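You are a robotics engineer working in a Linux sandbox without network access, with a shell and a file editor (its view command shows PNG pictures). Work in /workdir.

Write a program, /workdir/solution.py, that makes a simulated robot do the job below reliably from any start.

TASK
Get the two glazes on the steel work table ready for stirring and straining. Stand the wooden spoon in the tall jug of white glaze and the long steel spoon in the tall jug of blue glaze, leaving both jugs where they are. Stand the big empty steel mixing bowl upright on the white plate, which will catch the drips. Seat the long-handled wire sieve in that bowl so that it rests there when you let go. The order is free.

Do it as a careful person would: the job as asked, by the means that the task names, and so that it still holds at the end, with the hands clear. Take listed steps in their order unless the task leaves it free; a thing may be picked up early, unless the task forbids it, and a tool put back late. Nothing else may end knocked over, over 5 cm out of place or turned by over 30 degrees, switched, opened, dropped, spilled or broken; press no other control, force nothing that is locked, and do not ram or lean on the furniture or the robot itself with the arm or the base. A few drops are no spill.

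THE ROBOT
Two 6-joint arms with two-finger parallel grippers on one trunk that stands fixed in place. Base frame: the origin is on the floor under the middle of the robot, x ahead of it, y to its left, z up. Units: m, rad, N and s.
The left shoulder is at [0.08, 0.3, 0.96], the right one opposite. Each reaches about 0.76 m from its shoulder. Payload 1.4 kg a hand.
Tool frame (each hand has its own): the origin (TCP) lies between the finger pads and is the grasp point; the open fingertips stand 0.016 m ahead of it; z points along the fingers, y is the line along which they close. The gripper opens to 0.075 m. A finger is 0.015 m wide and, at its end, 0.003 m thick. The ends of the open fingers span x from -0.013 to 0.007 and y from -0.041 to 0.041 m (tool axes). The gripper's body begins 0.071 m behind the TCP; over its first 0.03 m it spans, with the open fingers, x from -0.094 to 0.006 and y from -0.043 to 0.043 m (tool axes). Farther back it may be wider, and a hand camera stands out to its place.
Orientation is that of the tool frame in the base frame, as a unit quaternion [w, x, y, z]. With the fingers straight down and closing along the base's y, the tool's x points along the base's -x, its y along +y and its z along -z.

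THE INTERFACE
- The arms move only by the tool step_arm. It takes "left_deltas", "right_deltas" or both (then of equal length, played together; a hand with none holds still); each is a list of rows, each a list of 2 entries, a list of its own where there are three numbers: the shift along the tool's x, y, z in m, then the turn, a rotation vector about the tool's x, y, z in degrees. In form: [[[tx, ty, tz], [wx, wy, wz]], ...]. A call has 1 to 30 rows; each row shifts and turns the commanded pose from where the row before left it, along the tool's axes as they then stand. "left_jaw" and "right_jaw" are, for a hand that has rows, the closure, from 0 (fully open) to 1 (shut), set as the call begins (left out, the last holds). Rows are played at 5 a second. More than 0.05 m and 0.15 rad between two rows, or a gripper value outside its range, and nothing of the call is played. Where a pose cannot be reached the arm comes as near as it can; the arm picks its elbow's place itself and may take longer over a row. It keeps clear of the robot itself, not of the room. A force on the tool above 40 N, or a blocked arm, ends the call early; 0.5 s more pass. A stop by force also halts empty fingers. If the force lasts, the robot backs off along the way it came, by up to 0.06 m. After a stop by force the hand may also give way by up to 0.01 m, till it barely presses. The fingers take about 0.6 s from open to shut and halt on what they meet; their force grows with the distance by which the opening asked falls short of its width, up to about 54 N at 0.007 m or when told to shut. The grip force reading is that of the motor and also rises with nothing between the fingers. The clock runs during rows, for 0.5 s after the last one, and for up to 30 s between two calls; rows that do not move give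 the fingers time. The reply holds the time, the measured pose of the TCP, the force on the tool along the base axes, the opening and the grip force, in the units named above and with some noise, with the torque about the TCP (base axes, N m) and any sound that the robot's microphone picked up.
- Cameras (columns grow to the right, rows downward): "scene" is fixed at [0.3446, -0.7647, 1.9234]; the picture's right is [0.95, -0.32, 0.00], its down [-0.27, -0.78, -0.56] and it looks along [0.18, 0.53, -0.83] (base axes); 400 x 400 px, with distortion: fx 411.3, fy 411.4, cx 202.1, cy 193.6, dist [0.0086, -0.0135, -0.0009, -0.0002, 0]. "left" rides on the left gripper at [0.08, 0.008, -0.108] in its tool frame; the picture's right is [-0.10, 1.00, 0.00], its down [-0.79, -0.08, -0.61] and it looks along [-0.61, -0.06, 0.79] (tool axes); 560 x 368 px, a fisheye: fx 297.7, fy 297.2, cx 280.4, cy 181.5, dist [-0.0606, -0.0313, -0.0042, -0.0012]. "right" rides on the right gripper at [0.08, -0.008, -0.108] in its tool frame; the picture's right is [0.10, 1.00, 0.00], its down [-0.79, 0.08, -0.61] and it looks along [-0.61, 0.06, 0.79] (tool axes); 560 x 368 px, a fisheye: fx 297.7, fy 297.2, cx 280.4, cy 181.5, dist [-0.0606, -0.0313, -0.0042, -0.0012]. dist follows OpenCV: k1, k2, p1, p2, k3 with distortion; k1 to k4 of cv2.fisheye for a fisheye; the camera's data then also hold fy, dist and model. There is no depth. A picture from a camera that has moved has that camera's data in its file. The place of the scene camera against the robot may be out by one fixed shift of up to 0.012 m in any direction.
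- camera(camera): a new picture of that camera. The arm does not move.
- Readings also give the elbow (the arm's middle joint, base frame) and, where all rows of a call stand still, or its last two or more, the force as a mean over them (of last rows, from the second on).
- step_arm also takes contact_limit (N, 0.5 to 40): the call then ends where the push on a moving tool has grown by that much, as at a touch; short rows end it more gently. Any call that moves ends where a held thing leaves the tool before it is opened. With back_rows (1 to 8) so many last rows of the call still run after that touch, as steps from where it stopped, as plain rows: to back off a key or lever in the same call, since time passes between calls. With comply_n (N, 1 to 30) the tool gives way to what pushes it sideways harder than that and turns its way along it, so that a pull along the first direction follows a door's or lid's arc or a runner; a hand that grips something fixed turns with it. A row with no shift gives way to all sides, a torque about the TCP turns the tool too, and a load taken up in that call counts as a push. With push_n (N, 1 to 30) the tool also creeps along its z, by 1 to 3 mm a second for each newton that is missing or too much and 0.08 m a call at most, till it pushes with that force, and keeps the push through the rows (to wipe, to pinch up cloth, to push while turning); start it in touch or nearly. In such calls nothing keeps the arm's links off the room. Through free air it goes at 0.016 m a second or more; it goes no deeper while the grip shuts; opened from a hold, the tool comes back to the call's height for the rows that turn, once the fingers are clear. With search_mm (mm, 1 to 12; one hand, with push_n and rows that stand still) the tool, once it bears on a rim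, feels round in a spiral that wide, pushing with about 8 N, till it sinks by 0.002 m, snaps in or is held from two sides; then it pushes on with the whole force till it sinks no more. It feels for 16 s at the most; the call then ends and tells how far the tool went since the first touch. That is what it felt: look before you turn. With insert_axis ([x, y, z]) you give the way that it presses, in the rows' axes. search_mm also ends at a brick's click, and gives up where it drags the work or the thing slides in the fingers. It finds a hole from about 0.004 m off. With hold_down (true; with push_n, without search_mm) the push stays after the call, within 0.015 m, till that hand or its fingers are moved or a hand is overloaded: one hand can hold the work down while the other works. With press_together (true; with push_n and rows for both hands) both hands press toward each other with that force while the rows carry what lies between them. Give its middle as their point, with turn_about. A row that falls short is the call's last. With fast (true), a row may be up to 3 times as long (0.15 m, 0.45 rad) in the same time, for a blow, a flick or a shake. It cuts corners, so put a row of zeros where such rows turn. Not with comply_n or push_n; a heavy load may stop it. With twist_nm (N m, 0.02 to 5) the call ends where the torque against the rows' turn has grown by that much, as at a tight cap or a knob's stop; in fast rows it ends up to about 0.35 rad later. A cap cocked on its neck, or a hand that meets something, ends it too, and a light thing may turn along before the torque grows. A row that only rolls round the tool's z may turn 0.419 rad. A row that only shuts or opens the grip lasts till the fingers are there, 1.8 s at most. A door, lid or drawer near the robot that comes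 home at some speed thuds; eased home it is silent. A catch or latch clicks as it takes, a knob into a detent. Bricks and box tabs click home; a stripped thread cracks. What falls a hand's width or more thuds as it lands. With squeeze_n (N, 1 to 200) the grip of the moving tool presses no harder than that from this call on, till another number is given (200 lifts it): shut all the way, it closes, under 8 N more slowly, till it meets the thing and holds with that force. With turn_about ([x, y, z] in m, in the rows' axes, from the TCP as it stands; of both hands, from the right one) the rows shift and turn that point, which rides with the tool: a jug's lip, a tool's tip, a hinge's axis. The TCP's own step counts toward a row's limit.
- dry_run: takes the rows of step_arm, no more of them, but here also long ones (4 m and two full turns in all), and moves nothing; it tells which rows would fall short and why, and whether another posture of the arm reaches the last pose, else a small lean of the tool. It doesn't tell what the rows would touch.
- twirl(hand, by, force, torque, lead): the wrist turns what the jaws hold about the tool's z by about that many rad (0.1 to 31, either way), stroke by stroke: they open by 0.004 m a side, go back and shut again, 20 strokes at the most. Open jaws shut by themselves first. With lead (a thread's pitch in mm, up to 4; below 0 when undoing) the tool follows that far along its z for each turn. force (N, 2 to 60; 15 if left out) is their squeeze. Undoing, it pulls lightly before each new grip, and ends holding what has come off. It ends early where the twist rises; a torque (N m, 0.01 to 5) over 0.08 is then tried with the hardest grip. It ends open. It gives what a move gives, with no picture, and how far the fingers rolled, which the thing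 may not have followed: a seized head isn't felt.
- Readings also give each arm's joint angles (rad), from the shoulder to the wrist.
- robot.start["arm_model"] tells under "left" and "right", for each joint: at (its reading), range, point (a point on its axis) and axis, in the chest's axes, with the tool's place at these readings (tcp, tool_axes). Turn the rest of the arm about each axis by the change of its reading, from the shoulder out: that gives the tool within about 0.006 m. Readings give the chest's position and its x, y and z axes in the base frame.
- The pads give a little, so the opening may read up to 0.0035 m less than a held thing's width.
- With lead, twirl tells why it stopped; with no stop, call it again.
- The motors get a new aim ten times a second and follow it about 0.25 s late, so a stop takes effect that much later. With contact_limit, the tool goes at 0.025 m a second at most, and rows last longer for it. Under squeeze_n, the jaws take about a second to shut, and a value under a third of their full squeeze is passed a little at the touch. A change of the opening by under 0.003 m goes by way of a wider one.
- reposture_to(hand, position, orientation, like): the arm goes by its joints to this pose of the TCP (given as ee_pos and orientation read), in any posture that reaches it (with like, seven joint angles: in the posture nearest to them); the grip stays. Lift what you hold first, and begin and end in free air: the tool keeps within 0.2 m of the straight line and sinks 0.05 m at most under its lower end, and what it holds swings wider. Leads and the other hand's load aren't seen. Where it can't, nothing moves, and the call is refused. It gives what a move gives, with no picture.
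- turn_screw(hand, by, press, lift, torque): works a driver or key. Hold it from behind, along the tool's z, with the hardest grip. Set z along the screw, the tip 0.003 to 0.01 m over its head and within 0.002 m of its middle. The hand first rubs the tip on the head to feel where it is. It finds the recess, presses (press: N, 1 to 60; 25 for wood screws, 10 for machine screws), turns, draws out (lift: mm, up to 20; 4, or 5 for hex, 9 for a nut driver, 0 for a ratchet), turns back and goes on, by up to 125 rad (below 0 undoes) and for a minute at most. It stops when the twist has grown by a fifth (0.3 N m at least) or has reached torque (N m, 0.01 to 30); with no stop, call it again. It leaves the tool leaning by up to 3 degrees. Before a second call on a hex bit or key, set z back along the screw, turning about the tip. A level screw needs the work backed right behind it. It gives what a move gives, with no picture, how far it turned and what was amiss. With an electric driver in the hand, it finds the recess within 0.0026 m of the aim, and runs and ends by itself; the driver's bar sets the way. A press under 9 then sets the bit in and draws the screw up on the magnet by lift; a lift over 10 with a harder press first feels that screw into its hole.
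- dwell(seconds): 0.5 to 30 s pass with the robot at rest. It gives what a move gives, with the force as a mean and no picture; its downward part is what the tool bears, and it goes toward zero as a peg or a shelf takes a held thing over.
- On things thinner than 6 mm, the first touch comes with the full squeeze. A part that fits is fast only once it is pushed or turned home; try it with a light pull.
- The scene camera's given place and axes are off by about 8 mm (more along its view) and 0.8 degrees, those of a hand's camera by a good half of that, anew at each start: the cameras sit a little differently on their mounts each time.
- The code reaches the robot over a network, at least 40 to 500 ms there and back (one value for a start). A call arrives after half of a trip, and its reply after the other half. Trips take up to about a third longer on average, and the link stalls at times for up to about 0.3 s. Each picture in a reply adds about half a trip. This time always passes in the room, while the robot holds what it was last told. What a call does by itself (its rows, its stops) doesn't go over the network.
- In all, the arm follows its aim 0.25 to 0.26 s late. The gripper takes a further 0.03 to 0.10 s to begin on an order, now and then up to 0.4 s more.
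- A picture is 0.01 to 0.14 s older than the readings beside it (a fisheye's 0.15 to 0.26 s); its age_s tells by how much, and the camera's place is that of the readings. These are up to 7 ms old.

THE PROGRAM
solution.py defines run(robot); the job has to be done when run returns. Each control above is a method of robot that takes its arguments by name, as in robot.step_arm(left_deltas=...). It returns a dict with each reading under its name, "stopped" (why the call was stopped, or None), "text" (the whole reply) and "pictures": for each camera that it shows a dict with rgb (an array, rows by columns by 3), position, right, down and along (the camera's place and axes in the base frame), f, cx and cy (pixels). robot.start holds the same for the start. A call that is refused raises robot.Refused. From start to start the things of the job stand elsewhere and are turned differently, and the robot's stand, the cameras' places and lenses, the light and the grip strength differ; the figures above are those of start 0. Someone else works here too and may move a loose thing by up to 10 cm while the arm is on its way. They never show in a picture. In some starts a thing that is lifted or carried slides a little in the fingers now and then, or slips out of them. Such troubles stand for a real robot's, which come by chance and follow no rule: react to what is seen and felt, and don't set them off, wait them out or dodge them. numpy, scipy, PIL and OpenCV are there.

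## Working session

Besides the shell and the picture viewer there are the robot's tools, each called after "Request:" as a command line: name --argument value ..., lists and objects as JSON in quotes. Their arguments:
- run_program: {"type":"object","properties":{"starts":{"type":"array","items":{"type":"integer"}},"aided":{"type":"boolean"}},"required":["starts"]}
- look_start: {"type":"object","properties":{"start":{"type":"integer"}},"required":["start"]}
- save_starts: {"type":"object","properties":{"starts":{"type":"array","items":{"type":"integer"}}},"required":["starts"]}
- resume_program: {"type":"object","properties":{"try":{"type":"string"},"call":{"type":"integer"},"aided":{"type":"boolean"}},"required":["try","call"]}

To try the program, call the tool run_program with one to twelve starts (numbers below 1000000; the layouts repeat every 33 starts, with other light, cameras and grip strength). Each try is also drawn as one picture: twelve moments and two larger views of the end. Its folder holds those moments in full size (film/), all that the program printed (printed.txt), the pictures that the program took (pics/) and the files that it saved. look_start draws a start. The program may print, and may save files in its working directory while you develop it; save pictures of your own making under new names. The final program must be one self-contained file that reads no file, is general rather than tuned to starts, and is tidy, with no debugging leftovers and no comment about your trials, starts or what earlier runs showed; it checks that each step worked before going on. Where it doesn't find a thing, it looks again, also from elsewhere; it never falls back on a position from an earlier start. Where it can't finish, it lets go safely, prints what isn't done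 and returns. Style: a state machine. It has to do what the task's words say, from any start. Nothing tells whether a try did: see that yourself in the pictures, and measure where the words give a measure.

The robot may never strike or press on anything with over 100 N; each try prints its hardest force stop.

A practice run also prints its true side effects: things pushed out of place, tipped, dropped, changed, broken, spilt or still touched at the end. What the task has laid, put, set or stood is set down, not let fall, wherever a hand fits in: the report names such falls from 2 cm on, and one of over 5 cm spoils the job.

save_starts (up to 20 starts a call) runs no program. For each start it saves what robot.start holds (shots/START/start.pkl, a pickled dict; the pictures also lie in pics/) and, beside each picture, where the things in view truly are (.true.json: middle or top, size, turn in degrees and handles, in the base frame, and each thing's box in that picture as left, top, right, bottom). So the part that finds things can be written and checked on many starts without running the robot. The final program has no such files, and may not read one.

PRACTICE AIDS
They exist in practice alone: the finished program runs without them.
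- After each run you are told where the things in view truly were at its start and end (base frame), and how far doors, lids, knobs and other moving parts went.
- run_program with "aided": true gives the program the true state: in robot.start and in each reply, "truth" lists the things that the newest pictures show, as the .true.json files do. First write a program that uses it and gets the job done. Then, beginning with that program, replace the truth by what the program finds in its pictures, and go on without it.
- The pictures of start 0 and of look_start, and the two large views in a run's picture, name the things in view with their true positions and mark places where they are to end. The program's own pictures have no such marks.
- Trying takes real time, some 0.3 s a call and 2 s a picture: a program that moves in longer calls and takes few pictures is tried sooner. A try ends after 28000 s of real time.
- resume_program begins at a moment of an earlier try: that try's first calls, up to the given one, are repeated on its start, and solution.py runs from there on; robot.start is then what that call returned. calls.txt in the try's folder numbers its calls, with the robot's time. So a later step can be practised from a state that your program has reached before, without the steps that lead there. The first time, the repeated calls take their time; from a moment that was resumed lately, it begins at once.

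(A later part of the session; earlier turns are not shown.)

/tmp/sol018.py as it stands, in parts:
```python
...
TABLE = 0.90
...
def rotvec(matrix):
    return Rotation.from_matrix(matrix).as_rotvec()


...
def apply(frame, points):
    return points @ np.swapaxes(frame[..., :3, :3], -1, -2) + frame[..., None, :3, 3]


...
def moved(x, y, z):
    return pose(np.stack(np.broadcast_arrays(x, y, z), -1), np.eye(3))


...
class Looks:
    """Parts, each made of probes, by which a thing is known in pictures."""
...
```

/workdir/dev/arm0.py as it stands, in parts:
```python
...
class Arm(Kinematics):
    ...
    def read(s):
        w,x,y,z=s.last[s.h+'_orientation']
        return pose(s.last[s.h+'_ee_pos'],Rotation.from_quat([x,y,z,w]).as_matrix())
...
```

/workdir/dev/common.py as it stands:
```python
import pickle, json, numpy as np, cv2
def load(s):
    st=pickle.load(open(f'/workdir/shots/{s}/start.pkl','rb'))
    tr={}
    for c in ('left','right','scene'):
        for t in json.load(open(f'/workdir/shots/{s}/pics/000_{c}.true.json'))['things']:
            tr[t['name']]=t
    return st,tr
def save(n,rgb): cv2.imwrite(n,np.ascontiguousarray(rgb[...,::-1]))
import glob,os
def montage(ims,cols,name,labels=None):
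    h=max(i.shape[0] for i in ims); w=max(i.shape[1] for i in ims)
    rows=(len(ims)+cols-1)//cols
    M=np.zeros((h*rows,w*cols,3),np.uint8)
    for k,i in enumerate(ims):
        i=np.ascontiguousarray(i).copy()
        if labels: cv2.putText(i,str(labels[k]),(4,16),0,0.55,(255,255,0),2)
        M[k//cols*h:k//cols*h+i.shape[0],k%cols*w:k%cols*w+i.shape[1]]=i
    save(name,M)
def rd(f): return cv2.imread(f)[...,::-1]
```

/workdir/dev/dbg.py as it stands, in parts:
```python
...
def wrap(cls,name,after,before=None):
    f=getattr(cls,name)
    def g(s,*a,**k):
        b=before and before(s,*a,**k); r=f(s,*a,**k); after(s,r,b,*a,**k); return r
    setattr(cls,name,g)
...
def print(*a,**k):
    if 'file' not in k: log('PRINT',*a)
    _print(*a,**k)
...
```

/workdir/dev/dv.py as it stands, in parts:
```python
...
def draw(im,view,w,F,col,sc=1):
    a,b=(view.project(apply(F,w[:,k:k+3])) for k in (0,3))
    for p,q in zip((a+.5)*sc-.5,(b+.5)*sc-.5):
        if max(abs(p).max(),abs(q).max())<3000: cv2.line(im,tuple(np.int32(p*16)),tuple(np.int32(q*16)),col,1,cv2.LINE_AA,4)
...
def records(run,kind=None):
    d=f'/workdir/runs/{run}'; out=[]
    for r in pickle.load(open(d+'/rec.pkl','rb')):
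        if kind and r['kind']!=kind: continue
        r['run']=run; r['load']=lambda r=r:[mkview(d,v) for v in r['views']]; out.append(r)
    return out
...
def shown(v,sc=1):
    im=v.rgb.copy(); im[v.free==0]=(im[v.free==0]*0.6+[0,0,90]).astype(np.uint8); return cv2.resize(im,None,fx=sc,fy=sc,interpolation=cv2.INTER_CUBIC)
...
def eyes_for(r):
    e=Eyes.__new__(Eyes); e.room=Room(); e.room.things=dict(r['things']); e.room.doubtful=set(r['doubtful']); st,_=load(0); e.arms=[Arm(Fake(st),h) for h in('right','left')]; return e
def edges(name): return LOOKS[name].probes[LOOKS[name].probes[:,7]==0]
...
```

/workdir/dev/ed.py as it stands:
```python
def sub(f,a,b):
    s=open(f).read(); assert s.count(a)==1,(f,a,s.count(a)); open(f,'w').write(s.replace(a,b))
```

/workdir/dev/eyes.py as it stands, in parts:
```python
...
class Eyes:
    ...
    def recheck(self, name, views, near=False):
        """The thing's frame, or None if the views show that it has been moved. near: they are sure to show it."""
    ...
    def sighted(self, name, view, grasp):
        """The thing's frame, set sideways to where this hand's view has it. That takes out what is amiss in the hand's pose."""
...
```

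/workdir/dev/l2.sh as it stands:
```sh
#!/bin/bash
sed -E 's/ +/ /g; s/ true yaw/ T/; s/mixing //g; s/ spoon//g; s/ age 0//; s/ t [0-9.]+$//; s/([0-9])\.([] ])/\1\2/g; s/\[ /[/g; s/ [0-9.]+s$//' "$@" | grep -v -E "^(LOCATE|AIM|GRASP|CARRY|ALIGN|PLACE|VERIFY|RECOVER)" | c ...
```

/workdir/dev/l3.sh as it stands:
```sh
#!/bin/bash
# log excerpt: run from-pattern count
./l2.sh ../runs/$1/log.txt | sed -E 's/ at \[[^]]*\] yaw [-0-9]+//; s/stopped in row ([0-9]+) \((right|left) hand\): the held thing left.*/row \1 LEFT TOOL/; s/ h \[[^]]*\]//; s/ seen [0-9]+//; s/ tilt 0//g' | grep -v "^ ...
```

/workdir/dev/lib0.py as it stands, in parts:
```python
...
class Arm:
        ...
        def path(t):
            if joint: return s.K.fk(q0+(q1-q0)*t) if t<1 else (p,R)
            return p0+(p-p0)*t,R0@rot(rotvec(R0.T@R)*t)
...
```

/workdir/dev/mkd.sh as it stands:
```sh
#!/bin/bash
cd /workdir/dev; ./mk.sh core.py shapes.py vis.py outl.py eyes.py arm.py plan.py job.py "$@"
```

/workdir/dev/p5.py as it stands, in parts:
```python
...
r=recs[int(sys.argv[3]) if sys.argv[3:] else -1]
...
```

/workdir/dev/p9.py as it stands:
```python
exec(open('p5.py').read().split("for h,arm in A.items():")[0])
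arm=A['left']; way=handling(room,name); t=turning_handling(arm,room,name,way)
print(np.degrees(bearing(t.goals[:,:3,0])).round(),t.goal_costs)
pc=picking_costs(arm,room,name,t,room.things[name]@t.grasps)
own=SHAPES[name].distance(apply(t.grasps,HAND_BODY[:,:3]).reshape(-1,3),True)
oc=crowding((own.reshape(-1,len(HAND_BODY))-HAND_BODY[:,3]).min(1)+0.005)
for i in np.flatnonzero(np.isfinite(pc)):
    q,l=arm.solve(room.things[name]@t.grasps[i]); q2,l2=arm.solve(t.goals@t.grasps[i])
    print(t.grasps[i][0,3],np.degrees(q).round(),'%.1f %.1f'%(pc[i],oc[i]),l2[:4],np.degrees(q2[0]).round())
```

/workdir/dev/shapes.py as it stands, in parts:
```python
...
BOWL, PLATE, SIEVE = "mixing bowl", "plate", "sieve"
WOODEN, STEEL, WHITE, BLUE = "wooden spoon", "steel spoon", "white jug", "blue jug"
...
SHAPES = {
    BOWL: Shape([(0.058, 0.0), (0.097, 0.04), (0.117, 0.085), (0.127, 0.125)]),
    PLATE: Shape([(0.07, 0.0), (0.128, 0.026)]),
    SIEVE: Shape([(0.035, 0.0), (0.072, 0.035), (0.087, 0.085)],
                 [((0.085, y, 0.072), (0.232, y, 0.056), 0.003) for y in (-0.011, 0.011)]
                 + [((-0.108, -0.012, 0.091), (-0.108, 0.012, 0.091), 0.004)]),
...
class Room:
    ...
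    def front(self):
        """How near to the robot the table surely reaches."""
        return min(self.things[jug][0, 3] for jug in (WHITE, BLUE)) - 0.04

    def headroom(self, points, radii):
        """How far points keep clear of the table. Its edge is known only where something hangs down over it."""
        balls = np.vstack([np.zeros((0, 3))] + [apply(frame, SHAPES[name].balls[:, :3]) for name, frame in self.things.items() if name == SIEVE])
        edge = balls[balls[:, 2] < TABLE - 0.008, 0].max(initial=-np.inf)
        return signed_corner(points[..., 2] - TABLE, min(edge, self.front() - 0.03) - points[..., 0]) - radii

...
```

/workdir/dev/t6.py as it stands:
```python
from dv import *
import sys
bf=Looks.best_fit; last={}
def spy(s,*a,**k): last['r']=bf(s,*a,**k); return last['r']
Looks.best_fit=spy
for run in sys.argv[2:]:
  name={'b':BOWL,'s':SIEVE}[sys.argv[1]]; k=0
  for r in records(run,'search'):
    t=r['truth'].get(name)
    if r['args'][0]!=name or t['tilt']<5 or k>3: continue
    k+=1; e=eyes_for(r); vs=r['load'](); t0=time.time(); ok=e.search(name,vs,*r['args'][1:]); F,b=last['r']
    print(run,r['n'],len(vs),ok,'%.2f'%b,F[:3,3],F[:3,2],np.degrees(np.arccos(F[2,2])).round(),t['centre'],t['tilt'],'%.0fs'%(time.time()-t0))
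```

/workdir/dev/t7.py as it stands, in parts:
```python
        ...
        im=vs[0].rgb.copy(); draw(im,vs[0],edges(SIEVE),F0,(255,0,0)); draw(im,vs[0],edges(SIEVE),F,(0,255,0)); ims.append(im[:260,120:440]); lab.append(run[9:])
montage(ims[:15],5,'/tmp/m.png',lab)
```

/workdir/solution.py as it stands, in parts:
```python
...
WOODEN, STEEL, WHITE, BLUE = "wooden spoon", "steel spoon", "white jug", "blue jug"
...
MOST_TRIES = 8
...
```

```bash
cd /workdir/dev; python3 - <<'E'
from ed import sub
sub('shapes.py','''        return min(self.things[jug][0, 3] for jug in (WHITE, BLUE)) - 0.04''','''        return min((self.things[jug][0, 3] for jug in (WHITE, BLUE) if jug in self.things), default=0.0) - 0.04''')
sub('shapes.py','''        """How far points keep clear of the table. Its edge is known only where something hangs down over it."""
        balls = np.vstack([np.zeros((0, 3))] + [apply(frame, SHAPES[name].balls[:, :3]) for name, frame in self.things.items() if name == SIEVE])
''','''        """How far points keep clear of the table. Its edge is known only where the sieve hangs down over it."""
        balls = apply(self.things.get(SIEVE, moved(0, 0, TABLE)), SHAPES[SIEVE].balls[:, :3])
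''')
E
export OMP_NUM_THREADS=1; cat p5.py; (time python3 p4.py 0 1 2 3 4 5 6 8 11 13 19 22 > /tmp/a.txt 2>&1 &) ; python3 t6.py s 017_start66; python3 p9.py 018_start88 sieve 2>&1 | head -20; sleep 20; cat /tmp/a.txt
```

```text
from dv import *
import sys
run,name=sys.argv[1],{'sieve':SIEVE,'steel':STEEL,'wooden':WOODEN,'bowl':BOWL}[sys.argv[2]]
recs=records(run); s=int(run.split('start')[1]); s=s if os.path.exists(f'../shots/{s}') else s%33
st,tr=load(s); A={h:Arm(Fake(st),h) for h in('right','left')}
r=recs[int(sys.argv[3]) if sys.argv[3:] else -1]
room=Room()
for n,f in recs[9]['things'].items(): room.place(n,f)
for n,f in r['things'].items(): room.place(n,f)
for l in open(f'/workdir/runs/{run}/log.txt'):
    if 'calibrated' in l: A[l.split()[1]].turn_error=np.radians(np.array(l.split('[')[1].split(']')[0].split(),float))
    if 'bottles' in l: room.bottles=[moved(*np.array(x.split(']')[0].split(),float),TABLE) for x in l.split('[')[1:]]
for n,f in room.things.items(): print(n,f[:3,3],np.degrees(bearing(f[:3,0])).round())
print([b[:2,3] for b in room.bottles])
for h,arm in A.items():
    way=handling(room,name); c,g=best_grasp(arm,room,name,way)
    t=turning_handling(arm,room,name,way); c2,g2=best_grasp(arm,room,name,t)
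    pc=picking_costs(arm,room,name,t,room.things[name]@t.grasps)
    print(h,np.degrees(arm.turn_error),'direct',c,'turn',c2,'goals',len(t.goals),np.isfinite(t.goal_costs).sum(),'pickable',np.isfinite(pc).sum(),'reachable',(arm.solve(room.things[name]@t.grasps)[1]>0.045).sum(),len(pc))
mixing bowl [0.5  0.19 0.91] -1.0
blue jug [ 0.51 -0.02  0.9 ] 16.0
plate [0.51 0.21 0.9 ] -0.0
sieve [0.47 0.46 0.9 ] 86.0
white jug [ 0.49 -0.17  0.9 ] -72.0
wooden spoon [ 0.43 -0.18  1.05] 1.0
steel spoon [0.53 0.01 1.03] -132.0
[]
[ 161.  146.  176. -169.  -19.   -4.   11.   26.   86.   71.   56.   41.  131.  116.  101.] [0.25 0.28 0.3  0.35  inf  inf  inf  inf  inf  inf  inf  inf  inf  inf  inf]
0.14 [ 38.  31.  60.  58.   5. -53.] 0.0 0.0 [-0.43 -0.02 -0.84 -0.95] [  27.    9.   86.   87.   30. -143.]
0.14 [ 37.  35.  52.  65.   8. -53.] 0.0 0.0 [-0.39 -0.   -0.78 -1.03] [  28.   12.   82.   91.   27. -140.]
0.14 [ 36.  39.  43.  73.  12. -53.] 0.0 0.0 [-0.35  0.01 -0.71 -1.06] [  30.   15.   77.   95.   24. -138.]
0.14 [ 35.  45.  32.  82.  15. -52.] 0.2 0.0 [-0.31  0.03 -0.65 -0.99] [  31.   18.   72.  100.   21. -136.]
0.14 [ 41.  39.  46.  70.  -4. -51.] 0.0 0.0 [-0.28  0.11 -0.72 -1.02] [  31.    2.   94.   76.   23. -134.]
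0.14 [ 40.  44.  36.  79.  -0. -51.] 0.1 0.0 [-0.26  0.11 -0.67 -1.08] [  32.    5.   90.   81.   20. -133.]
0.14 [ 38.  51.  21.  90.   3. -51.] 0.9 0.0 [-0.23  0.12 -0.61 -1.01] [  34.    8.   85.   86.   17. -131.]
0.14 [ 43.  50.  25.  87. -12. -48.] 0.6 0.0 [-0.16  0.21 -0.6  -1.07] [  36.   -4.  101.   67.   14. -127.]
0.16 [ 40.  34.  55.  59.   4. -52.] 0.0 0.0 [-0.37  0.05 -0.81 -0.95] [  29.    6.   91.   85.   31. -139.]
0.16 [ 39.  38.  46.  67.   8. -51.] 0.0 0.0 [-0.33  0.06 -0.75 -1.03] [  31.    9.   86.   89.   27. -137.]
0.16 [ 38.  43.  36.  75.  11. -51.] 0.0 0.0 [-0.3   0.07 -0.68 -1.05] [  33.   12.   82.   93.   25. -135.]
 0 | mix 0.6 | woo 0.2 y-5 sw-28 | ste T1.6 0.4 y26 sw-3 | sie T0.9 0.0
 1 | mix 1.8 | woo 0.2 y5 sw-12 | ste T2.2 0.5 y26 sw-6 | sie 0.1
 2 | mix 0.8 | woo 0.1 y5 sw-22 | ste T0.8 0.3 y26 sw-11 | sie 0.0
 3 | mix 0.6 | woo 0.2 y-5 sw-28 | ste T1.6 0.4 y26 sw-3 | sie 0.0
 4 | mix 0.6 | woo 0.2 y-5 sw-28 | ste T1.6 0.4 y26 sw-3 | sie T3.0 0.0
 5 | mix 0.8 | woo 0.6 y-5 sw-15 | ste T4.1 0.5 y26 sw1 | sie 0.0
 6 | mix 0.6 | woo 0.2 y-5 sw-28 | ste T1.6 0.4 y26 sw-3 | sie 0.0
```

```bash
cd /workdir/dev; export OMP_NUM_THREADS=1; python3 p5.py 018_start88 sieve 2>&1 | tail -2; python3 - <<'E'
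from dv import *
for run in sorted(os.listdir('../runs')):
    if not os.path.exists(f'../runs/{run}/rec.pkl') or run[:3] not in('017','018'): continue
    try: R=records(run,'search')
    except Exception as e: continue
    o=[(r['n'],r['truth'][SIEVE]['tilt'],r['truth'][SIEVE]['centre'][2]) for r in R if r['args'][0]==SIEVE and SIEVE in r['things'] and SIEVE in r['truth']]
    if o: print(run,o[:5])
E
cat /tmp/a.txt
```

```text
right [ 0.4  3.7  0.6 -1.6] direct inf turn inf goals 15 0 pickable 0 reachable 0 576
left [ 0.6 -1.3  0.2  3.1] direct inf turn 1.4155123536897225 goals 15 4 pickable 20 reachable 20 576
017_start126 [(302, 174, 0.029), (328, 174, 0.029), (373, 174, 0.029)]
017_start70 [(231, 0, 0.946)]
017_start79 [(228, 3, 0.946), (248, 3, 0.946), (301, 174, 0.029), (327, 174, 0.029), (372, 174, 0.029)]
017_start82 [(321, 3, 0.946)]
017_start88 [(394, 0, 0.946), (410, 0, 0.946), (426, 0, 0.946), (482, 0, 0.946), (498, 0, 0.946)]
017_start89 [(301, 0, 0.946)]
017_start92 [(236, 0, 0.946)]
017_start97 [(342, 0, 0.946)]
018_start137 [(434, 38, 1.333), (460, 39, 1.34), (505, 39, 1.338)]
018_start141 [(228, 15, 0.039), (254, 15, 0.039), (299, 15, 0.039)]
018_start145 [(224, 3, 0.946), (250, 3, 0.946), (295, 3, 0.946)]
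018_start161 [(193, 0, 0.946)]
018_start66 [(272, 0, 0.946), (301, 15, 0.039), (327, 15, 0.039), (372, 15, 0.039)]
018_start79 [(205, 3, 0.946)]
018_start82 [(315, 3, 0.946)]
018_start88 [(242, 0, 0.946), (258, 0, 0.946), (274, 0, 0.946), (290, 0, 0.946), (306, 0, 0.946)]
018_start97 [(271, 0, 0.946)]
 0 | mix 0.6 | woo 0.2 y-5 sw-28 | ste T1.6 0.4 y26 sw-3 | sie T0.9 0.0
 1 | mix 1.8 | woo 0.2 y5 sw-12 | ste T2.2 0.5 y26 sw-6 | sie 0.1
 2 | mix 0.8 | woo 0.1 y5 sw-22 | ste T0.8 0.3 y26 sw-11 | sie 0.0
 3 | mix 0.6 | woo 0.2 y-5 sw-28 | ste T1.6 0.4 y26 sw-3 | sie 0.0
 4 | mix 0.6 | woo 0.2 y-5 sw-28 | ste T1.6 0.4 y26 sw-3 | sie T3.0 0.0
 5 | mix 0.8 | woo 0.6 y-5 sw-15 | ste T4.1 0.5 y26 sw1 | sie 0.0
 6 | mix 0.6 | woo 0.2 y-5 sw-28 | ste T1.6 0.4 y26 sw-3 | sie 0.0
 8 | mix 0.6 | woo 0.2 y-5 sw-28 | ste T1.6 0.4 y26 sw-3 | sie T2.4 0.4
11 | mix 0.6 | woo 0.2 y-5 sw-28 | ste T1.6 0.4 y26 sw-3 | sie T0.4 0.0
```

```bash
cd /workdir/dev; cat > only_sieve.py <<'E'
# development: leave the spoons alone
def _skip(s,r,b,*a): s.tries[WOODEN]=s.tries[STEEL]=MOST_TRIES
wrap(Job,'__init__',_skip)
E
./mkd.sh dbg.py only_sieve.py; python3 -c "import ast;ast.parse(open('/workdir/solution.py').read())"; cat /tmp/a.txt | tail -3
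```

```text
13 | mix 0.8 | woo 0.1 y5 sw-22 | ste T0.9 0.3 y26 sw-11 | sie T0.4 0.0
19 | mix 0.6 | woo 0.2 y-5 sw-28 | ste T1.6 0.4 y26 sw-3 | sie T0.2 0.0
22 | mix 0.8 | woo 0.1 y5 sw-22 | ste T0.8 0.3 y26 sw-11 | sie T1.6 0.0
```

Request:
run_program --starts '[66,88,137,141,202,211]' --aided true

```text
start 66: the program ran to its end; ended at 386 s after 179 calls; force stops 0; side effects: none; picture: runs/026_start66/film.png
truly, at the start (base frame, m): wooden spoon middle [0.46, -0.43, 0.908], turned 90.0 degrees; white glaze jug middle [0.482, -0.201, 1.002], turned -75.0 degrees; griddle stand middle [-1.065, -0.272, 0.325], turned 90.0 degrees; serving spoon middle [0.52, -0.45, 0.911], turned 90.0 degrees; blue glaze jug middle [0.492, -0.068, 1.0], turned 16.0 degrees; steel mixing bowl middle [0.65, -0.45, 0.962], turned 90.0 degrees; plate top [0.515, 0.16, 0.905], turned 90.0 degrees; sieve middle [0.479, 0.481, 0.946], turned 95.0 degrees; white plate middle [0.515, 0.16, 0.913], turned 90.0 degrees; teal gel colour middle [0.478, -0.647, 0.956], turned 85.0 degrees; large sponge crumb middle [0.492, 0.012, 0.904], turned 110.0 degrees; lid middle [0.478, -0.647, 1.008], turned 85.0 degrees; egg yellow gel colour middle [0.49, -0.699, 0.956], turned 100.0 degrees; lid middle [0.49, -0.699, 1.008], turned 100.0 degrees; white gel colour middle [0.478, -0.751, 0.956], turned 115.0 degrees; lid middle [0.478, -0.751, 1.008], turned 115.0 degrees
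truly, at the end (base frame, m): wooden spoon middle [0.46, -0.43, 0.908], turned 90.0 degrees; white glaze jug middle [0.482, -0.201, 1.002], turned -75.0 degrees; griddle stand middle [-1.065, -0.272, 0.325], turned 90.0 degrees; serving spoon middle [0.52, -0.45, 0.911], turned 90.0 degrees; blue glaze jug middle [0.492, -0.068, 1.0], turned 16.0 degrees; steel mixing bowl middle [0.517, 0.164, 0.967], turned 148.0 degrees; plate top [0.515, 0.16, 0.905], turned 90.0 degrees; sieve middle [0.436, 0.14, 0.992], turned -162.0 degrees; lid middle [0.478, -0.647, 1.008], turned 85.0 degrees; lid middle [0.49, -0.699, 1.008], turned 100.0 degrees; teal gel colour middle [0.478, -0.647, 0.956], turned 85.0 degrees; lid middle [0.478, -0.751, 1.008], turned 115.0 degrees
Not done: the wooden spoon is not seen in the white jug.
Not done: the steel spoon is not seen in the blue jug.

start 88: the program ran to its end; ended at 363 s after 199 calls; force stops 0; side effects: none; picture: runs/026_start88/film.png
truly, at the start (base frame, m): wooden spoon middle [0.46, -0.38, 0.908], turned 90.0 degrees; white glaze jug middle [0.482, -0.151, 1.002], turned -75.0 degrees; serving spoon middle [0.52, -0.4, 0.911], turned 90.0 degrees; blue glaze jug middle [0.492, -0.018, 1.0], turned 16.0 degrees; steel mixing bowl middle [0.65, -0.4, 0.962], turned 90.0 degrees; plate top [0.515, 0.21, 0.905], turned 90.0 degrees; sieve middle [0.477, 0.522, 0.946], turned 86.0 degrees; teal gel colour middle [0.478, -0.597, 0.956], turned 85.0 degrees; white plate middle [0.515, 0.21, 0.913], turned 90.0 degrees; egg yellow gel colour middle [0.49, -0.649, 0.956], turned 100.0 degrees; white gel colour middle [0.478, -0.701, 0.956], turned 115.0 degrees; lid middle [0.478, -0.597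, 1.008], turned 85.0 degrees; lid middle [0.49, -0.649, 1.008], turned 100.0 degrees; lid middle [0.478, -0.701, 1.008], turned 115.0 degrees; red rubber spatula middle [0.534, -0.817, 1.02], turned 101.0 degrees; utensil crock middle [0.54, -0.84, 0.98], turned 90.0 degrees
truly, at the end (base frame, m): wooden spoon middle [0.46, -0.38, 0.908], turned 90.0 degrees; white glaze jug middle [0.482, -0.151, 1.002], turned -75.0 degrees; serving spoon middle [0.52, -0.4, 0.911], turned 90.0 degrees; blue glaze jug middle [0.492, -0.018, 1.0], turned 16.0 degrees; steel mixing bowl middle [0.505, 0.225, 0.967], turned 123.0 degrees; sieve middle [0.454, 0.29, 0.991], turned 130.0 degrees; lid middle [0.478, -0.597, 1.008], turned 85.0 degrees; lid middle [0.49, -0.649, 1.008], turned 100.0 degrees; lid middle [0.478, -0.701, 1.008], turned 115.0 degrees; teal gel colour middle [0.478, -0.597, 0.956], turned 85.0 degrees
Not done: the wooden spoon is not seen in the white jug.
Not done: the steel spoon is not seen in the blue jug.

start 137: the program ran to its end; ended at 283 s after 148 calls; force stops 0; side effects: none; picture: runs/026_start137/film.png
truly, at the start (base frame, m): wooden spoon middle [0.51, -0.43, 0.908], turned 90.0 degrees; white glaze jug middle [0.532, -0.201, 1.002], turned -75.0 degrees; serving spoon middle [0.57, -0.45, 0.911], turned 90.0 degrees; blue glaze jug middle [0.542, -0.068, 1.0], turned 16.0 degrees; steel mixing bowl middle [0.7, -0.45, 0.962], turned 90.0 degrees; plate top [0.565, 0.16, 0.905], turned 90.0 degrees; sieve middle [0.572, 0.506, 0.946], turned 178.0 degrees; white plate middle [0.565, 0.16, 0.913], turned 90.0 degrees; teal gel colour middle [0.528, -0.647, 0.956], turned 85.0 degrees; lid middle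 [0.528, -0.647, 1.008], turned 85.0 degrees; egg yellow gel colour middle [0.54, -0.699, 0.956], turned 100.0 degrees; white gel colour middle [0.528, -0.751, 0.956], turned 115.0 degrees; lid middle [0.54, -0.699, 1.008], turned 100.0 degrees; lid middle [0.528, -0.751, 1.008], turned 115.0 degrees; red rubber spatula middle [0.584, -0.867, 1.02], turned 101.0 degrees
truly, at the end (base frame, m): wooden spoon middle [0.51, -0.43, 0.908], turned 90.0 degrees; white glaze jug middle [0.532, -0.201, 1.002], turned -75.0 degrees; serving spoon middle [0.57, -0.45, 0.911], turned 90.0 degrees; blue glaze jug middle [0.542, -0.068, 1.0], turned 16.0 degrees; steel mixing bowl middle [0.57, 0.171, 0.967], turned 126.0 degrees; sieve middle [0.52, 0.228, 0.99], turned 134.0 degrees; lid middle [0.528, -0.647, 1.008], turned 85.0 degrees; lid middle [0.54, -0.699, 1.008], turned 100.0 degrees
Not done: the wooden spoon is not seen in the white jug.
Not done: the steel spoon is not seen in the blue jug.

start 141: the program ran to its end; ended at 285 s after 148 calls; force stops 0; side effects: none; picture: runs/026_start141/film.png
truly, at the start (base frame, m): wooden spoon middle [0.46, -0.43, 0.908], turned 90.0 degrees; white glaze jug middle [0.482, -0.201, 1.002], turned -75.0 degrees; griddle stand middle [-1.065, -0.272, 0.325], turned 90.0 degrees; serving spoon middle [0.52, -0.45, 0.911], turned 90.0 degrees; blue glaze jug middle [0.492, -0.068, 1.0], turned 16.0 degrees; steel mixing bowl middle [0.65, -0.45, 0.962], turned 90.0 degrees; plate top [0.515, 0.16, 0.905], turned 90.0 degrees; sieve middle [0.423, 0.466, 0.946], turned -167.0 degrees; white plate middle [0.515, 0.16, 0.913], turned 90.0 degrees; teal gel colour middle [0.478, -0.647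, 0.956], turned 85.0 degrees; large sponge crumb middle [0.492, 0.012, 0.904], turned 110.0 degrees; lid middle [0.478, -0.647, 1.008], turned 85.0 degrees; egg yellow gel colour middle [0.49, -0.699, 0.956], turned 100.0 degrees; lid middle [0.49, -0.699, 1.008], turned 100.0 degrees; white gel colour middle [0.478, -0.751, 0.956], turned 115.0 degrees; lid middle [0.478, -0.751, 1.008], turned 115.0 degrees
truly, at the end (base frame, m): wooden spoon middle [0.46, -0.43, 0.908], turned 90.0 degrees; white glaze jug middle [0.482, -0.201, 1.002], turned -75.0 degrees; griddle stand middle [-1.065, -0.272, 0.325], turned 90.0 degrees; serving spoon middle [0.52, -0.45, 0.911], turned 90.0 degrees; blue glaze jug middle [0.492, -0.068, 1.0], turned 16.0 degrees; steel mixing bowl middle [0.515, 0.158, 0.967], turned 139.0 degrees; plate top [0.515, 0.16, 0.905], turned 90.0 degrees; sieve middle [0.464, 0.215, 0.99], turned 130.0 degrees; lid middle [0.478, -0.647, 1.008], turned 85.0 degrees; lid middle [0.49, -0.699, 1.008], turned 100.0 degrees; teal gel colour middle [0.478, -0.647, 0.956], turned 85.0 degrees; lid middle [0.478, -0.751, 1.008], turned 115.0 degrees
Not done: the wooden spoon is not seen in the white jug.
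Not done: the steel spoon is not seen in the blue jug.

start 202: the program ran to its end; ended at 332 s after 185 calls; force stops 0; side effects: none; picture: runs/026_start202/film.png
truly, at the start (base frame, m): wooden spoon middle [0.46, -0.43, 0.908], turned 90.0 degrees; white glaze jug middle [0.482, -0.201, 1.002], turned -75.0 degrees; serving spoon middle [0.52, -0.45, 0.911], turned 90.0 degrees; blue glaze jug middle [0.492, -0.068, 1.0], turned 16.0 degrees; steel mixing bowl middle [0.65, -0.45, 0.962], turned 90.0 degrees; plate top [0.515, 0.16, 0.905], turned 90.0 degrees; sieve middle [0.514, 0.494, 0.946], turned 85.0 degrees; white plate middle [0.515, 0.16, 0.913], turned 90.0 degrees; teal gel colour middle [0.478, -0.647, 0.956], turned 85.0 degrees; large sponge crumb middle [0.492, 0.012, 0.904], turned 110.0 degrees; lid middle [0.478, -0.647, 1.008], turned 85.0 degrees; egg yellow gel colour middle [0.49, -0.699, 0.956], turned 100.0 degrees; lid middle [0.49, -0.699, 1.008], turned 100.0 degrees; white gel colour middle [0.478, -0.751, 0.956], turned 115.0 degrees; lid middle [0.478, -0.751, 1.008], turned 115.0 degrees
truly, at the end (base frame, m): wooden spoon middle [0.46, -0.43, 0.908], turned 90.0 degrees; white glaze jug middle [0.482, -0.201, 1.002], turned -75.0 degrees; serving spoon middle [0.52, -0.45, 0.911], turned 90.0 degrees; blue glaze jug middle [0.492, -0.068, 1.0], turned 16.0 degrees; steel mixing bowl middle [0.517, 0.171, 0.967], turned 139.0 degrees; sieve middle [0.446, 0.2, 0.99], turned 162.0 degrees; lid middle [0.478, -0.647, 1.008], turned 85.0 degrees; lid middle [0.49, -0.699, 1.008], turned 100.0 degrees; teal gel colour middle [0.478, -0.647, 0.956], turned 85.0 degrees; lid middle [0.478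, -0.751, 1.008], turned 115.0 degrees
Not done: the wooden spoon is not seen in the white jug.
Not done: the steel spoon is not seen in the blue jug.

start 211: the program ran to its end; ended at 539 s after 291 calls; force stops 0; side effects: none; picture: runs/026_start211/film.png
truly, at the start (base frame, m): wooden spoon middle [0.46, -0.38, 0.908], turned 90.0 degrees; white glaze jug middle [0.482, -0.151, 1.002], turned -75.0 degrees; serving spoon middle [0.52, -0.4, 0.911], turned 90.0 degrees; blue glaze jug middle [0.492, -0.018, 1.0], turned 16.0 degrees; steel mixing bowl middle [0.65, -0.4, 0.962], turned 90.0 degrees; plate top [0.515, 0.21, 0.905], turned 90.0 degrees; sieve middle [0.483, 0.527, 0.946], turned -91.0 degrees; teal gel colour middle [0.478, -0.597, 0.956], turned 85.0 degrees; white plate middle [0.515, 0.21, 0.913], turned 90.0 degrees; egg yellow gel colour middle [0.49, -0.649, 0.956], turned 100.0 degrees; lid middle [0.478, -0.597, 1.008], turned 85.0 degrees; white gel colour middle [0.478, -0.701, 0.956], turned 115.0 degrees; lid middle [0.49, -0.649, 1.008], turned 100.0 degrees; lid middle [0.478, -0.701, 1.008], turned 115.0 degrees; red rubber spatula middle [0.534, -0.817, 1.02], turned 101.0 degrees; utensil crock middle [0.54, -0.84, 0.98], turned 90.0 degrees
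truly, at the end (base frame, m): wooden spoon middle [0.46, -0.38, 0.908], turned 90.0 degrees; white glaze jug middle [0.482, -0.151, 1.002], turned -75.0 degrees; serving spoon middle [0.52, -0.4, 0.911], turned 90.0 degrees; blue glaze jug middle [0.492, -0.018, 1.0], turned 16.0 degrees; steel mixing bowl middle [0.521, 0.218, 0.967], turned 135.0 degrees; plate top [0.515, 0.21, 0.905], turned 90.0 degrees; sieve middle [0.427, 0.517, 0.913], turned -123.0 degrees; lid middle [0.478, -0.597, 1.008], turned 85.0 degrees; lid middle [0.478, -0.701, 1.008], turned 115.0 degrees; teal gel colour middle [0.478, -0.597, 0.956], turned 85.0 degrees; egg yellow gel colour middle [0.49, -0.649, 0.956], turned 100.0 degrees
GRASP: the fingers have not shut on the sieve
LOCATE: the sieve is nowhere to be seen
LOCATE: the sieve is nowhere to be seen
Not done: the wooden spoon is not seen in the white jug.
Not done: the steel spoon is not seen in the blue jug.
Not done: the sieve is not seen in the mixing bowl.
```

```bash
cd /workdir/dev; for s in 211 66 88 202 141; do echo == $s; ./l3.sh 026_start$s 'APPROACH sieve' 32; done
```

```text
== 211
APPROACH sieve call 90
 plan left TURN [0.2 0 0.059] [0.07 0.09 -0.99] [20 30 57 84 -3 -68]
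 recheck sieve 0.81 ERR [-0 5 1] T -91
 recheck sieve 0.80 ERR [-2 0 1] T -91
 sighted 0.31 side 2 yaw -0.6 ERR [2 -0 1] T -91
 grip 0.034 20 -> 0.036 call 103
TURN sieve call 103
 grip 0.075 -> 0.0745 call 105
 search sieve True 0.61 tilt 8 ERR [-6 11 4] T -125 tilt 3
APPROACH sieve call 120
 plan left direct [0.165 0 0.062] [-0.72 -0 -0.69] [14 -8 121 16 32 -29]
 recheck sieve 0.52 tilt 8 ERR [-6 6 4] T -125 tilt 3
 recheck sieve 0.44 tilt 8 ERR [-5 1 4] T -125 tilt 3
 sighted 0.22 side 24 yaw 9.6 tilt 8 ERR [-1 -4 4] T -125 tilt 3
 !!MOVED sieve [0.465, 0.531, 0.946] -125.0 3 -> [0.428, 0.512, 0.918] -111.0 80 calls 131 132
 !!MOVED sieve [0.428, 0.512, 0.918] -111.0 80 -> [0.427, 0.517, 0.913] -123.0 64 calls 132 133
 grip 0.0 20 -> 0.0 call 134
 grip 0.0 45 -> 0.0 call 135
PRINT GRASP: the fingers have not shut on the sieve
 grip 0.075 -> 0.0749 call 136
 search sieve False 0.32 tilt 31 ERR [-3 -10 17] T -123 tilt 64
 search sieve False 0.34 tilt 20 ERR [-6 -19 20] T -123 tilt 64
 search sieve False 0.35 tilt 24 ERR [-3 -14 16] T -123 tilt 64
 search bowl True 0.72 ERR [-1 4 1] T 135
 seated 0.24 tilt 22 ERR [130 -193 94] T -123 tilt 64
PRINT LOCATE: the sieve is nowhere to be seen
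 grip 0.075 -> 0.0749 call 223
 search sieve False 0.26 ERR [284 -8 33] T -123 tilt 64
 search bowl True 0.71 ERR [-1 4 1] T 135
 seated 0.23 tilt 23 ERR [119 -191 95] T -123 tilt 64
PRINT LOCATE: the sieve is nowhere to be seen
 grip 0.075 -> 0.0749 call 270
== 66
APPROACH sieve call 86
 plan left TURN [0.18 0 0.061] [0.24 -0.08 -0.97] [38 42 37 84 11 -60]
 recheck sieve 0.64 ERR [-15 -2 1] T 95
 recheck sieve 0.61 ERR [-14 -2 1] T 95
 sighted 0.08 side -0 yaw -0.0 ERR [-14 -2 1] T 95
 grip 0.034 20 -> 0.0342 call 100
TURN sieve call 100
 grip 0.075 -> 0.0744 call 102
 search sieve True 0.55 tilt 6 ERR [-17 -0 11] T 156
APPROACH sieve call 117
 plan left direct [0.165 0 0.062] [-0.72 -0 -0.69] [52 -2 105 51 -47 65]
 recheck sieve 0.32 tilt 6 ERR [-8 7 11] T 156
 recheck sieve 0.36 tilt 6 ERR [-2 7 11] T 156
 sighted 0.38 side -1 yaw 2.2 tilt 6 ERR [-0 12 11] T 156
 grip 0.0 20 -> 0.0258 call 130
 grip 0.0 45 -> 0.0255 call 131
 drawn in ERR [8 10 -6] T 158 tilt 7 open 0.0255
 held sieve 0.54 shift [0 -1 -15] turn [4 13 0] open 0.0255 tilt 15 ERR [-16 7 2] T 158 tilt 11
 over change inf [-43 3 80 77 35 -60]
 held sieve 0.36 shift [3 4 15] turn [-3 4 -1] open 0.0255 tilt 26 ERR [6 5 23] T -171 tilt 35
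 recheck bowl 0.36 ERR [-8 3 -1] T 147 tilt 2
 over change 0.05 [-46 -0 81 75 38 -59]
 grip 0.075 -> 0.075 call 144
 search bowl True 0.63 ERR [-8 4 1] T 148
 seated 0.60 tilt 23 ERR [-17 3 12] T -162 tilt 25
REVIEW sieve call 159
 search bowl True 0.69 ERR [-3 9 1] T 148
 search bowl True 0.69 ERR [-3 9 1] T 148
 seated 0.62 tilt 25 ERR [-4 9 -1] T -162 tilt 25
FINISH sieve call 177
PRINT Not done: the wooden is not seen in the white jug.
PRINT Not done: the steel is not seen in the blue jug.
== 88
APPROACH sieve call 91
 plan left TURN [0.2 0 0.059] [0.41 -0.24 -0.88] [43 46 35 70 5 -48]
 recheck sieve 0.79 ERR [-3 4 1] T 86
 recheck sieve 0.87 ERR [-4 4 1] T 86
 sighted 0.08 side 0 yaw 0.0 ERR [-4 4 1] T 86
 grip 0.034 20 -> 0.0358 call 104
TURN sieve call 104
 grip 0.075 -> 0.0746 call 107
 search sieve True 0.62 ERR [-6 1 1] T 157
APPROACH sieve call 122
 plan left direct [0.165 0 0.062] [-0.72 -0 -0.69] [55 12 87 65 -46 68]
 recheck sieve 0.49 ERR [1 1 1] T 157
 recheck sieve 0.52 ERR [-4 5 1] T 157
 sighted 0.36 side -1 yaw 0.0 ERR [-3 6 0] T 157
 grip 0.0 20 -> 0.0259 call 136
 grip 0.0 45 -> 0.0256 call 137
 drawn in ERR [5 5 -5] T 158 tilt 6 open 0.0256
 held sieve 0.41 shift [0 -1 -13] turn [2 31 1] open 0.0256 tilt 32 ERR [-13 2 8] T 158 tilt 33
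 over change inf [27 -2 90 70 -53 64]
 held sieve 0.42 shift [-1 1 12] turn [-1 1 0] open 0.0256 tilt 31 ERR [-4 -1 1] T 144 tilt 32
 recheck bowl 0.52 ERR [-4 -3 1] T 124
 over change 0.10 [30 -1 87 76 -55 69]
 grip 0.075 -> 0.0749 call 150
 search bowl True 0.80 ERR [-7 2 1] T 123
 seated 0.60 tilt 25 ERR [-9 2 10] T 130 tilt 25
REVIEW sieve call 165
 search bowl True 0.54 ERR [-9 -31 1] T 123
 search bowl True 0.54 ERR [-9 -31 1] T 123
 seated 0.40 tilt 22 ERR [-9 -13 -0] T 130 tilt 25
 search sieve False 0.23 tilt 29 ERR [1 112 -52] T 130 tilt 25
 search bowl True 0.77 ERR [-7 2 1] T 123
 seated 0.62 tilt 25 ERR [-9 3 10] T 130 tilt 25
== 202
APPROACH sieve call 87
 plan left TURN [0.18 0 0.061] [0.24 -0.33 -0.91] [39 52 24 79 -3 -51]
 recheck sieve 0.83 ERR [-3 -1 1] T 85
 recheck sieve 0.83 ERR [-1 1 1] T 85
 sighted 0.08 side 0 yaw 0.0 ERR [-1 1 1] T 85
 grip 0.034 20 -> 0.0343 call 100
TURN sieve call 100
 grip 0.075 -> 0.0746 call 103
 search sieve True 0.65 tilt 27 ERR [-9 -4 10] T 135 tilt 27
APPROACH sieve call 118
 plan left direct [0.165 0 0.062] [-0.59 -0 -0.81] [56 40 66 86 -62 109]
 recheck sieve 0.51 tilt 27 ERR [-1 1 10] T 135 tilt 27
 recheck sieve 0.62 tilt 27 ERR [2 -3 10] T 135 tilt 27
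 sighted 0.38 side 0 yaw 1.0 tilt 27 ERR [3 -2 10] T 135 tilt 27
 grip 0.0 20 -> 0.026 call 131
 grip 0.0 45 -> 0.0255 call 132
 drawn in tilt 27 ERR [4 -1 8] T 135 tilt 24 open 0.0255
 held sieve 0.44 shift [3 -1 -1] turn [2 3 2] open 0.0255 tilt 26 ERR [1 -6 9] T 130 tilt 24
 over change inf [-14 1 74 87 0 4]
 held sieve 0.54 shift [9 -0 -10] turn [-1 4 -0] open 0.0255 tilt 6 ERR [-4 -2 6] T 163 tilt 5
 recheck bowl 0.62 ERR [-4 -0 1] T 139
 over change 0.10 [-14 -0 78 81 -1 5]
 held sieve 0.54 shift [1 0 -3] turn [0 1 1] open 0.0255 tilt 5 ERR [-8 -1 6] T 162 tilt 3
 recheck bowl 0.62 ERR [-5 -1 1] T 139
 over change 0.03 [-13 -1 79 80 -1 4]
 grip 0.075 -> 0.0749 call 150
 search bowl True 0.75 ERR [-7 1 1] T 139
 seated 0.67 tilt 24 ERR [-11 3 12] T 162 tilt 24
REVIEW sieve call 165
 search bowl True 0.68 ERR [-4 -3 1] T 139
 search bowl True 0.68 ERR [-4 -3 1] T 139
 seated 0.63 tilt 24 ERR [-8 -5 8] T 162 tilt 24
== 141
APPROACH sieve call 86
 plan left direct [0.165 0 0.062] [-0.72 -0 -0.69] [34 -24 123 38 -15 16]
 recheck sieve 0.47 ERR [-4 -1 1] T -167
 recheck sieve 0.52 ERR [-4 -3 1] T -167
 sighted 0.39 side 0 yaw 0.1 ERR [-4 -3 0] T -167
 grip 0.0 20 -> 0.0257 call 98
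 grip 0.0 45 -> 0.0256 call 99
 drawn in ERR [5 1 -4] T -168 tilt 5 open 0.0256
 held sieve 0.39 shift [-11 1 -7] turn [0 5 -1] open 0.0256 tilt 8 ERR [-3 -2 6] T -167 tilt 5
 over change inf [4 5 74 84 -22 52]
 held sieve 0.48 shift [4 -0 -1] turn [-2 1 1] open 0.0256 tilt 23 ERR [-3 2 11] T 137 tilt 22
 recheck bowl 0.52 ERR [-5 -2 1] T 140
 over change 0.04 [4 7 72 85 -24 52]
 grip 0.075 -> 0.0749 call 113
 search bowl True 0.68 ERR [-2 -1 1] T 139
 seated 0.65 tilt 25 ERR [-1 -0 4] T 130 tilt 24
REVIEW sieve call 128
 search bowl True 0.65 ERR [-2 -0 1] T 139
 search bowl True 0.65 ERR [-2 -0 1] T 139
 seated 0.61 tilt 24 ERR [-3 -0 5] T 130 tilt 24
FINISH sieve call 146
PRINT Not done: the wooden is not seen in the white jug.
PRINT Not done: the steel is not seen in the blue jug.
END 148 285.0 {'wooden': 8, 'steel': 8, 'bowl': 1, 'sieve': 1} cpu 44
```

```bash
cd /workdir/dev; export OMP_NUM_THREADS=1; for r in ../runs/01[678]_*; do grep -h "held sieve" $r/log.txt 2>/dev/null | head -1 | sed -E "s/ at \[.*//; s#^#$(basename $r)#"; done; cat > t8.py <<'E'
from dv import *
import sys
ims=[];lab=[]
bf=Looks.best_fit; last={}
def spy(s,*a,**k): last['r']=bf(s,*a,**k); return last['r']
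Looks.best_fit=spy
for run in sys.argv[1:]:
    recs=records(run)
    R=[(k,r) for k,r in enumerate(recs) if r['kind']=='recheck' and r['args'][0]==SIEVE]
    for k,r in R[1::2]:
        e=eyes_for(r); vs=r['load'](); F0=e.recheck(SIEVE,vs,True)
        if F0 is None: continue
        e.room.things[SIEVE]=F0; g=moved(0.165,0,0.062); t0=time.time(); F=e.sighted(SIEVE,vs[0],g)
        d=np.linalg.inv(F0@g)@F@g
        print(run,r['n'],(d[:3,3]*1000).round(),np.degrees(rotvec(d[:3,:3])).round(1),last['r'][1],'%.1f'%(time.time()-t0),flush=True)
        im=shown(vs[0]); draw(im,vs[0],edges(SIEVE),F0,(255,0,0)); draw(im,vs[0],edges(SIEVE),last['r'][0],(0,255,0)); ims.append(im); lab.append(run[9:])
montage(ims[:9],3,'/tmp/m.png',lab)
E
python3 t8.py 026_start211 026_start66 026_start88 026_start202
```

```text
016_start41  held sieve 0.47 shift [-0. -2. -9.] turn [-1.  1.  4.] open 0.0255
016_start93  held sieve 0.45 shift [-1. -1. -8.] turn [ 1. 28.  0.] open 0.0251
016_start95  held sieve 0.44 shift [ -1.   1. -10.] turn [ 0. -1.  1.] open 0.0255
016_start98  held sieve 0.37 shift [ 4. -0. -5.] turn [-0.  4.  1.] open 0.0257
017_start131  held sieve 0.37 shift [-12.   1.  -7.] turn [-1.  2.  1.] open 0.0255
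017_start67  held sieve 0.37 shift [ 2. -1. -8.] turn [-0.  1.  2.] open 0.0252
017_start70  held sieve 0.44 shift [ -0.   0. -10.] turn [0. 1. 2.] open 0.0254
017_start71  held sieve 0.39 shift [-1. -4. -4.] turn [-0.  1.  3.] open 0.0253
017_start79  held sieve 0.42 shift [-0. -2.  1.] turn [-1. 25.  2.] open 0.0245
017_start82  held sieve 0.42 shift [ 5. -1. -7.] turn [-0.  4.  1.] open 0.0256
017_start89  held sieve 0.38 shift [ 0. -0. -5.] turn [-0.  0.  3.] open 0.0255
017_start92  held sieve 0.43 shift [ 1. -2. -4.] turn [-2.  0.  2.] open 0.0255
017_start97  held sieve 0.39 shift [-3. -0. -6.] turn [-1.  1.  1.] open 0.0255
018_start126  held sieve 0.51 shift [-3. -3.  8.] turn [ 3. 17.  2.] open 0.0251
018_start133  held sieve 0.30 shift [ 4. -2. -4.] turn [0. 1. 1.] open 0.0253
018_start137  held sieve 0.39 shift [-10.  -1.  47.] turn [-0. 24.  1.] open 0.0245
018_start156  held sieve 0.51 shift [-6. -2. -1.] turn [ 0.  1. -0.] open 0.0254
018_start161  held sieve 0.32 shift [-1.  0. -7.] turn [0. 1. 1.] open 0.0255
018_start79  held sieve 0.33 shift [-11.   3.  17.] turn [ 1. 12. -1.] open 0.0249
018_start82  held sieve 0.39 shift [ 2. -1. -5.] turn [ 0. -0.  1.] open 0.0256
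018_start97  held sieve 0.34 shift [-2.  1. -6.] turn [-0.  0.  0.] open 0.0255
026_start211 97 [0. 2. 0.] [ 0.   0.  -1.8] 0.30892871289942464 0.2
026_start211 128 [ 0. 24. -0.] [-0.   0.   9.6] 0.21654288276907563 0.2
026_start66 96 [ 0. -0.  0.] [0. 0. 0.] 0.07720876792769699 0.2
026_start66 125 [-0. -1. -0.] [-0.   0.   2.1] 0.3766540155285155 0.2
026_start88 98 [-0. -0.  0.] [0. 0. 0.] 0.07488714505158184 0.2
026_start88 130 [-0. -1. -0.] [0. 0. 0.] 0.3637375697057672 0.2
026_start202 95 [ 0. -0.  0.] [ 0.  0. -0.] 0.07866684526815543 0.2
026_start202 126 [ 0.  0. -0.] [-0.   0.   1.1] 0.378665170838836 0.2
```

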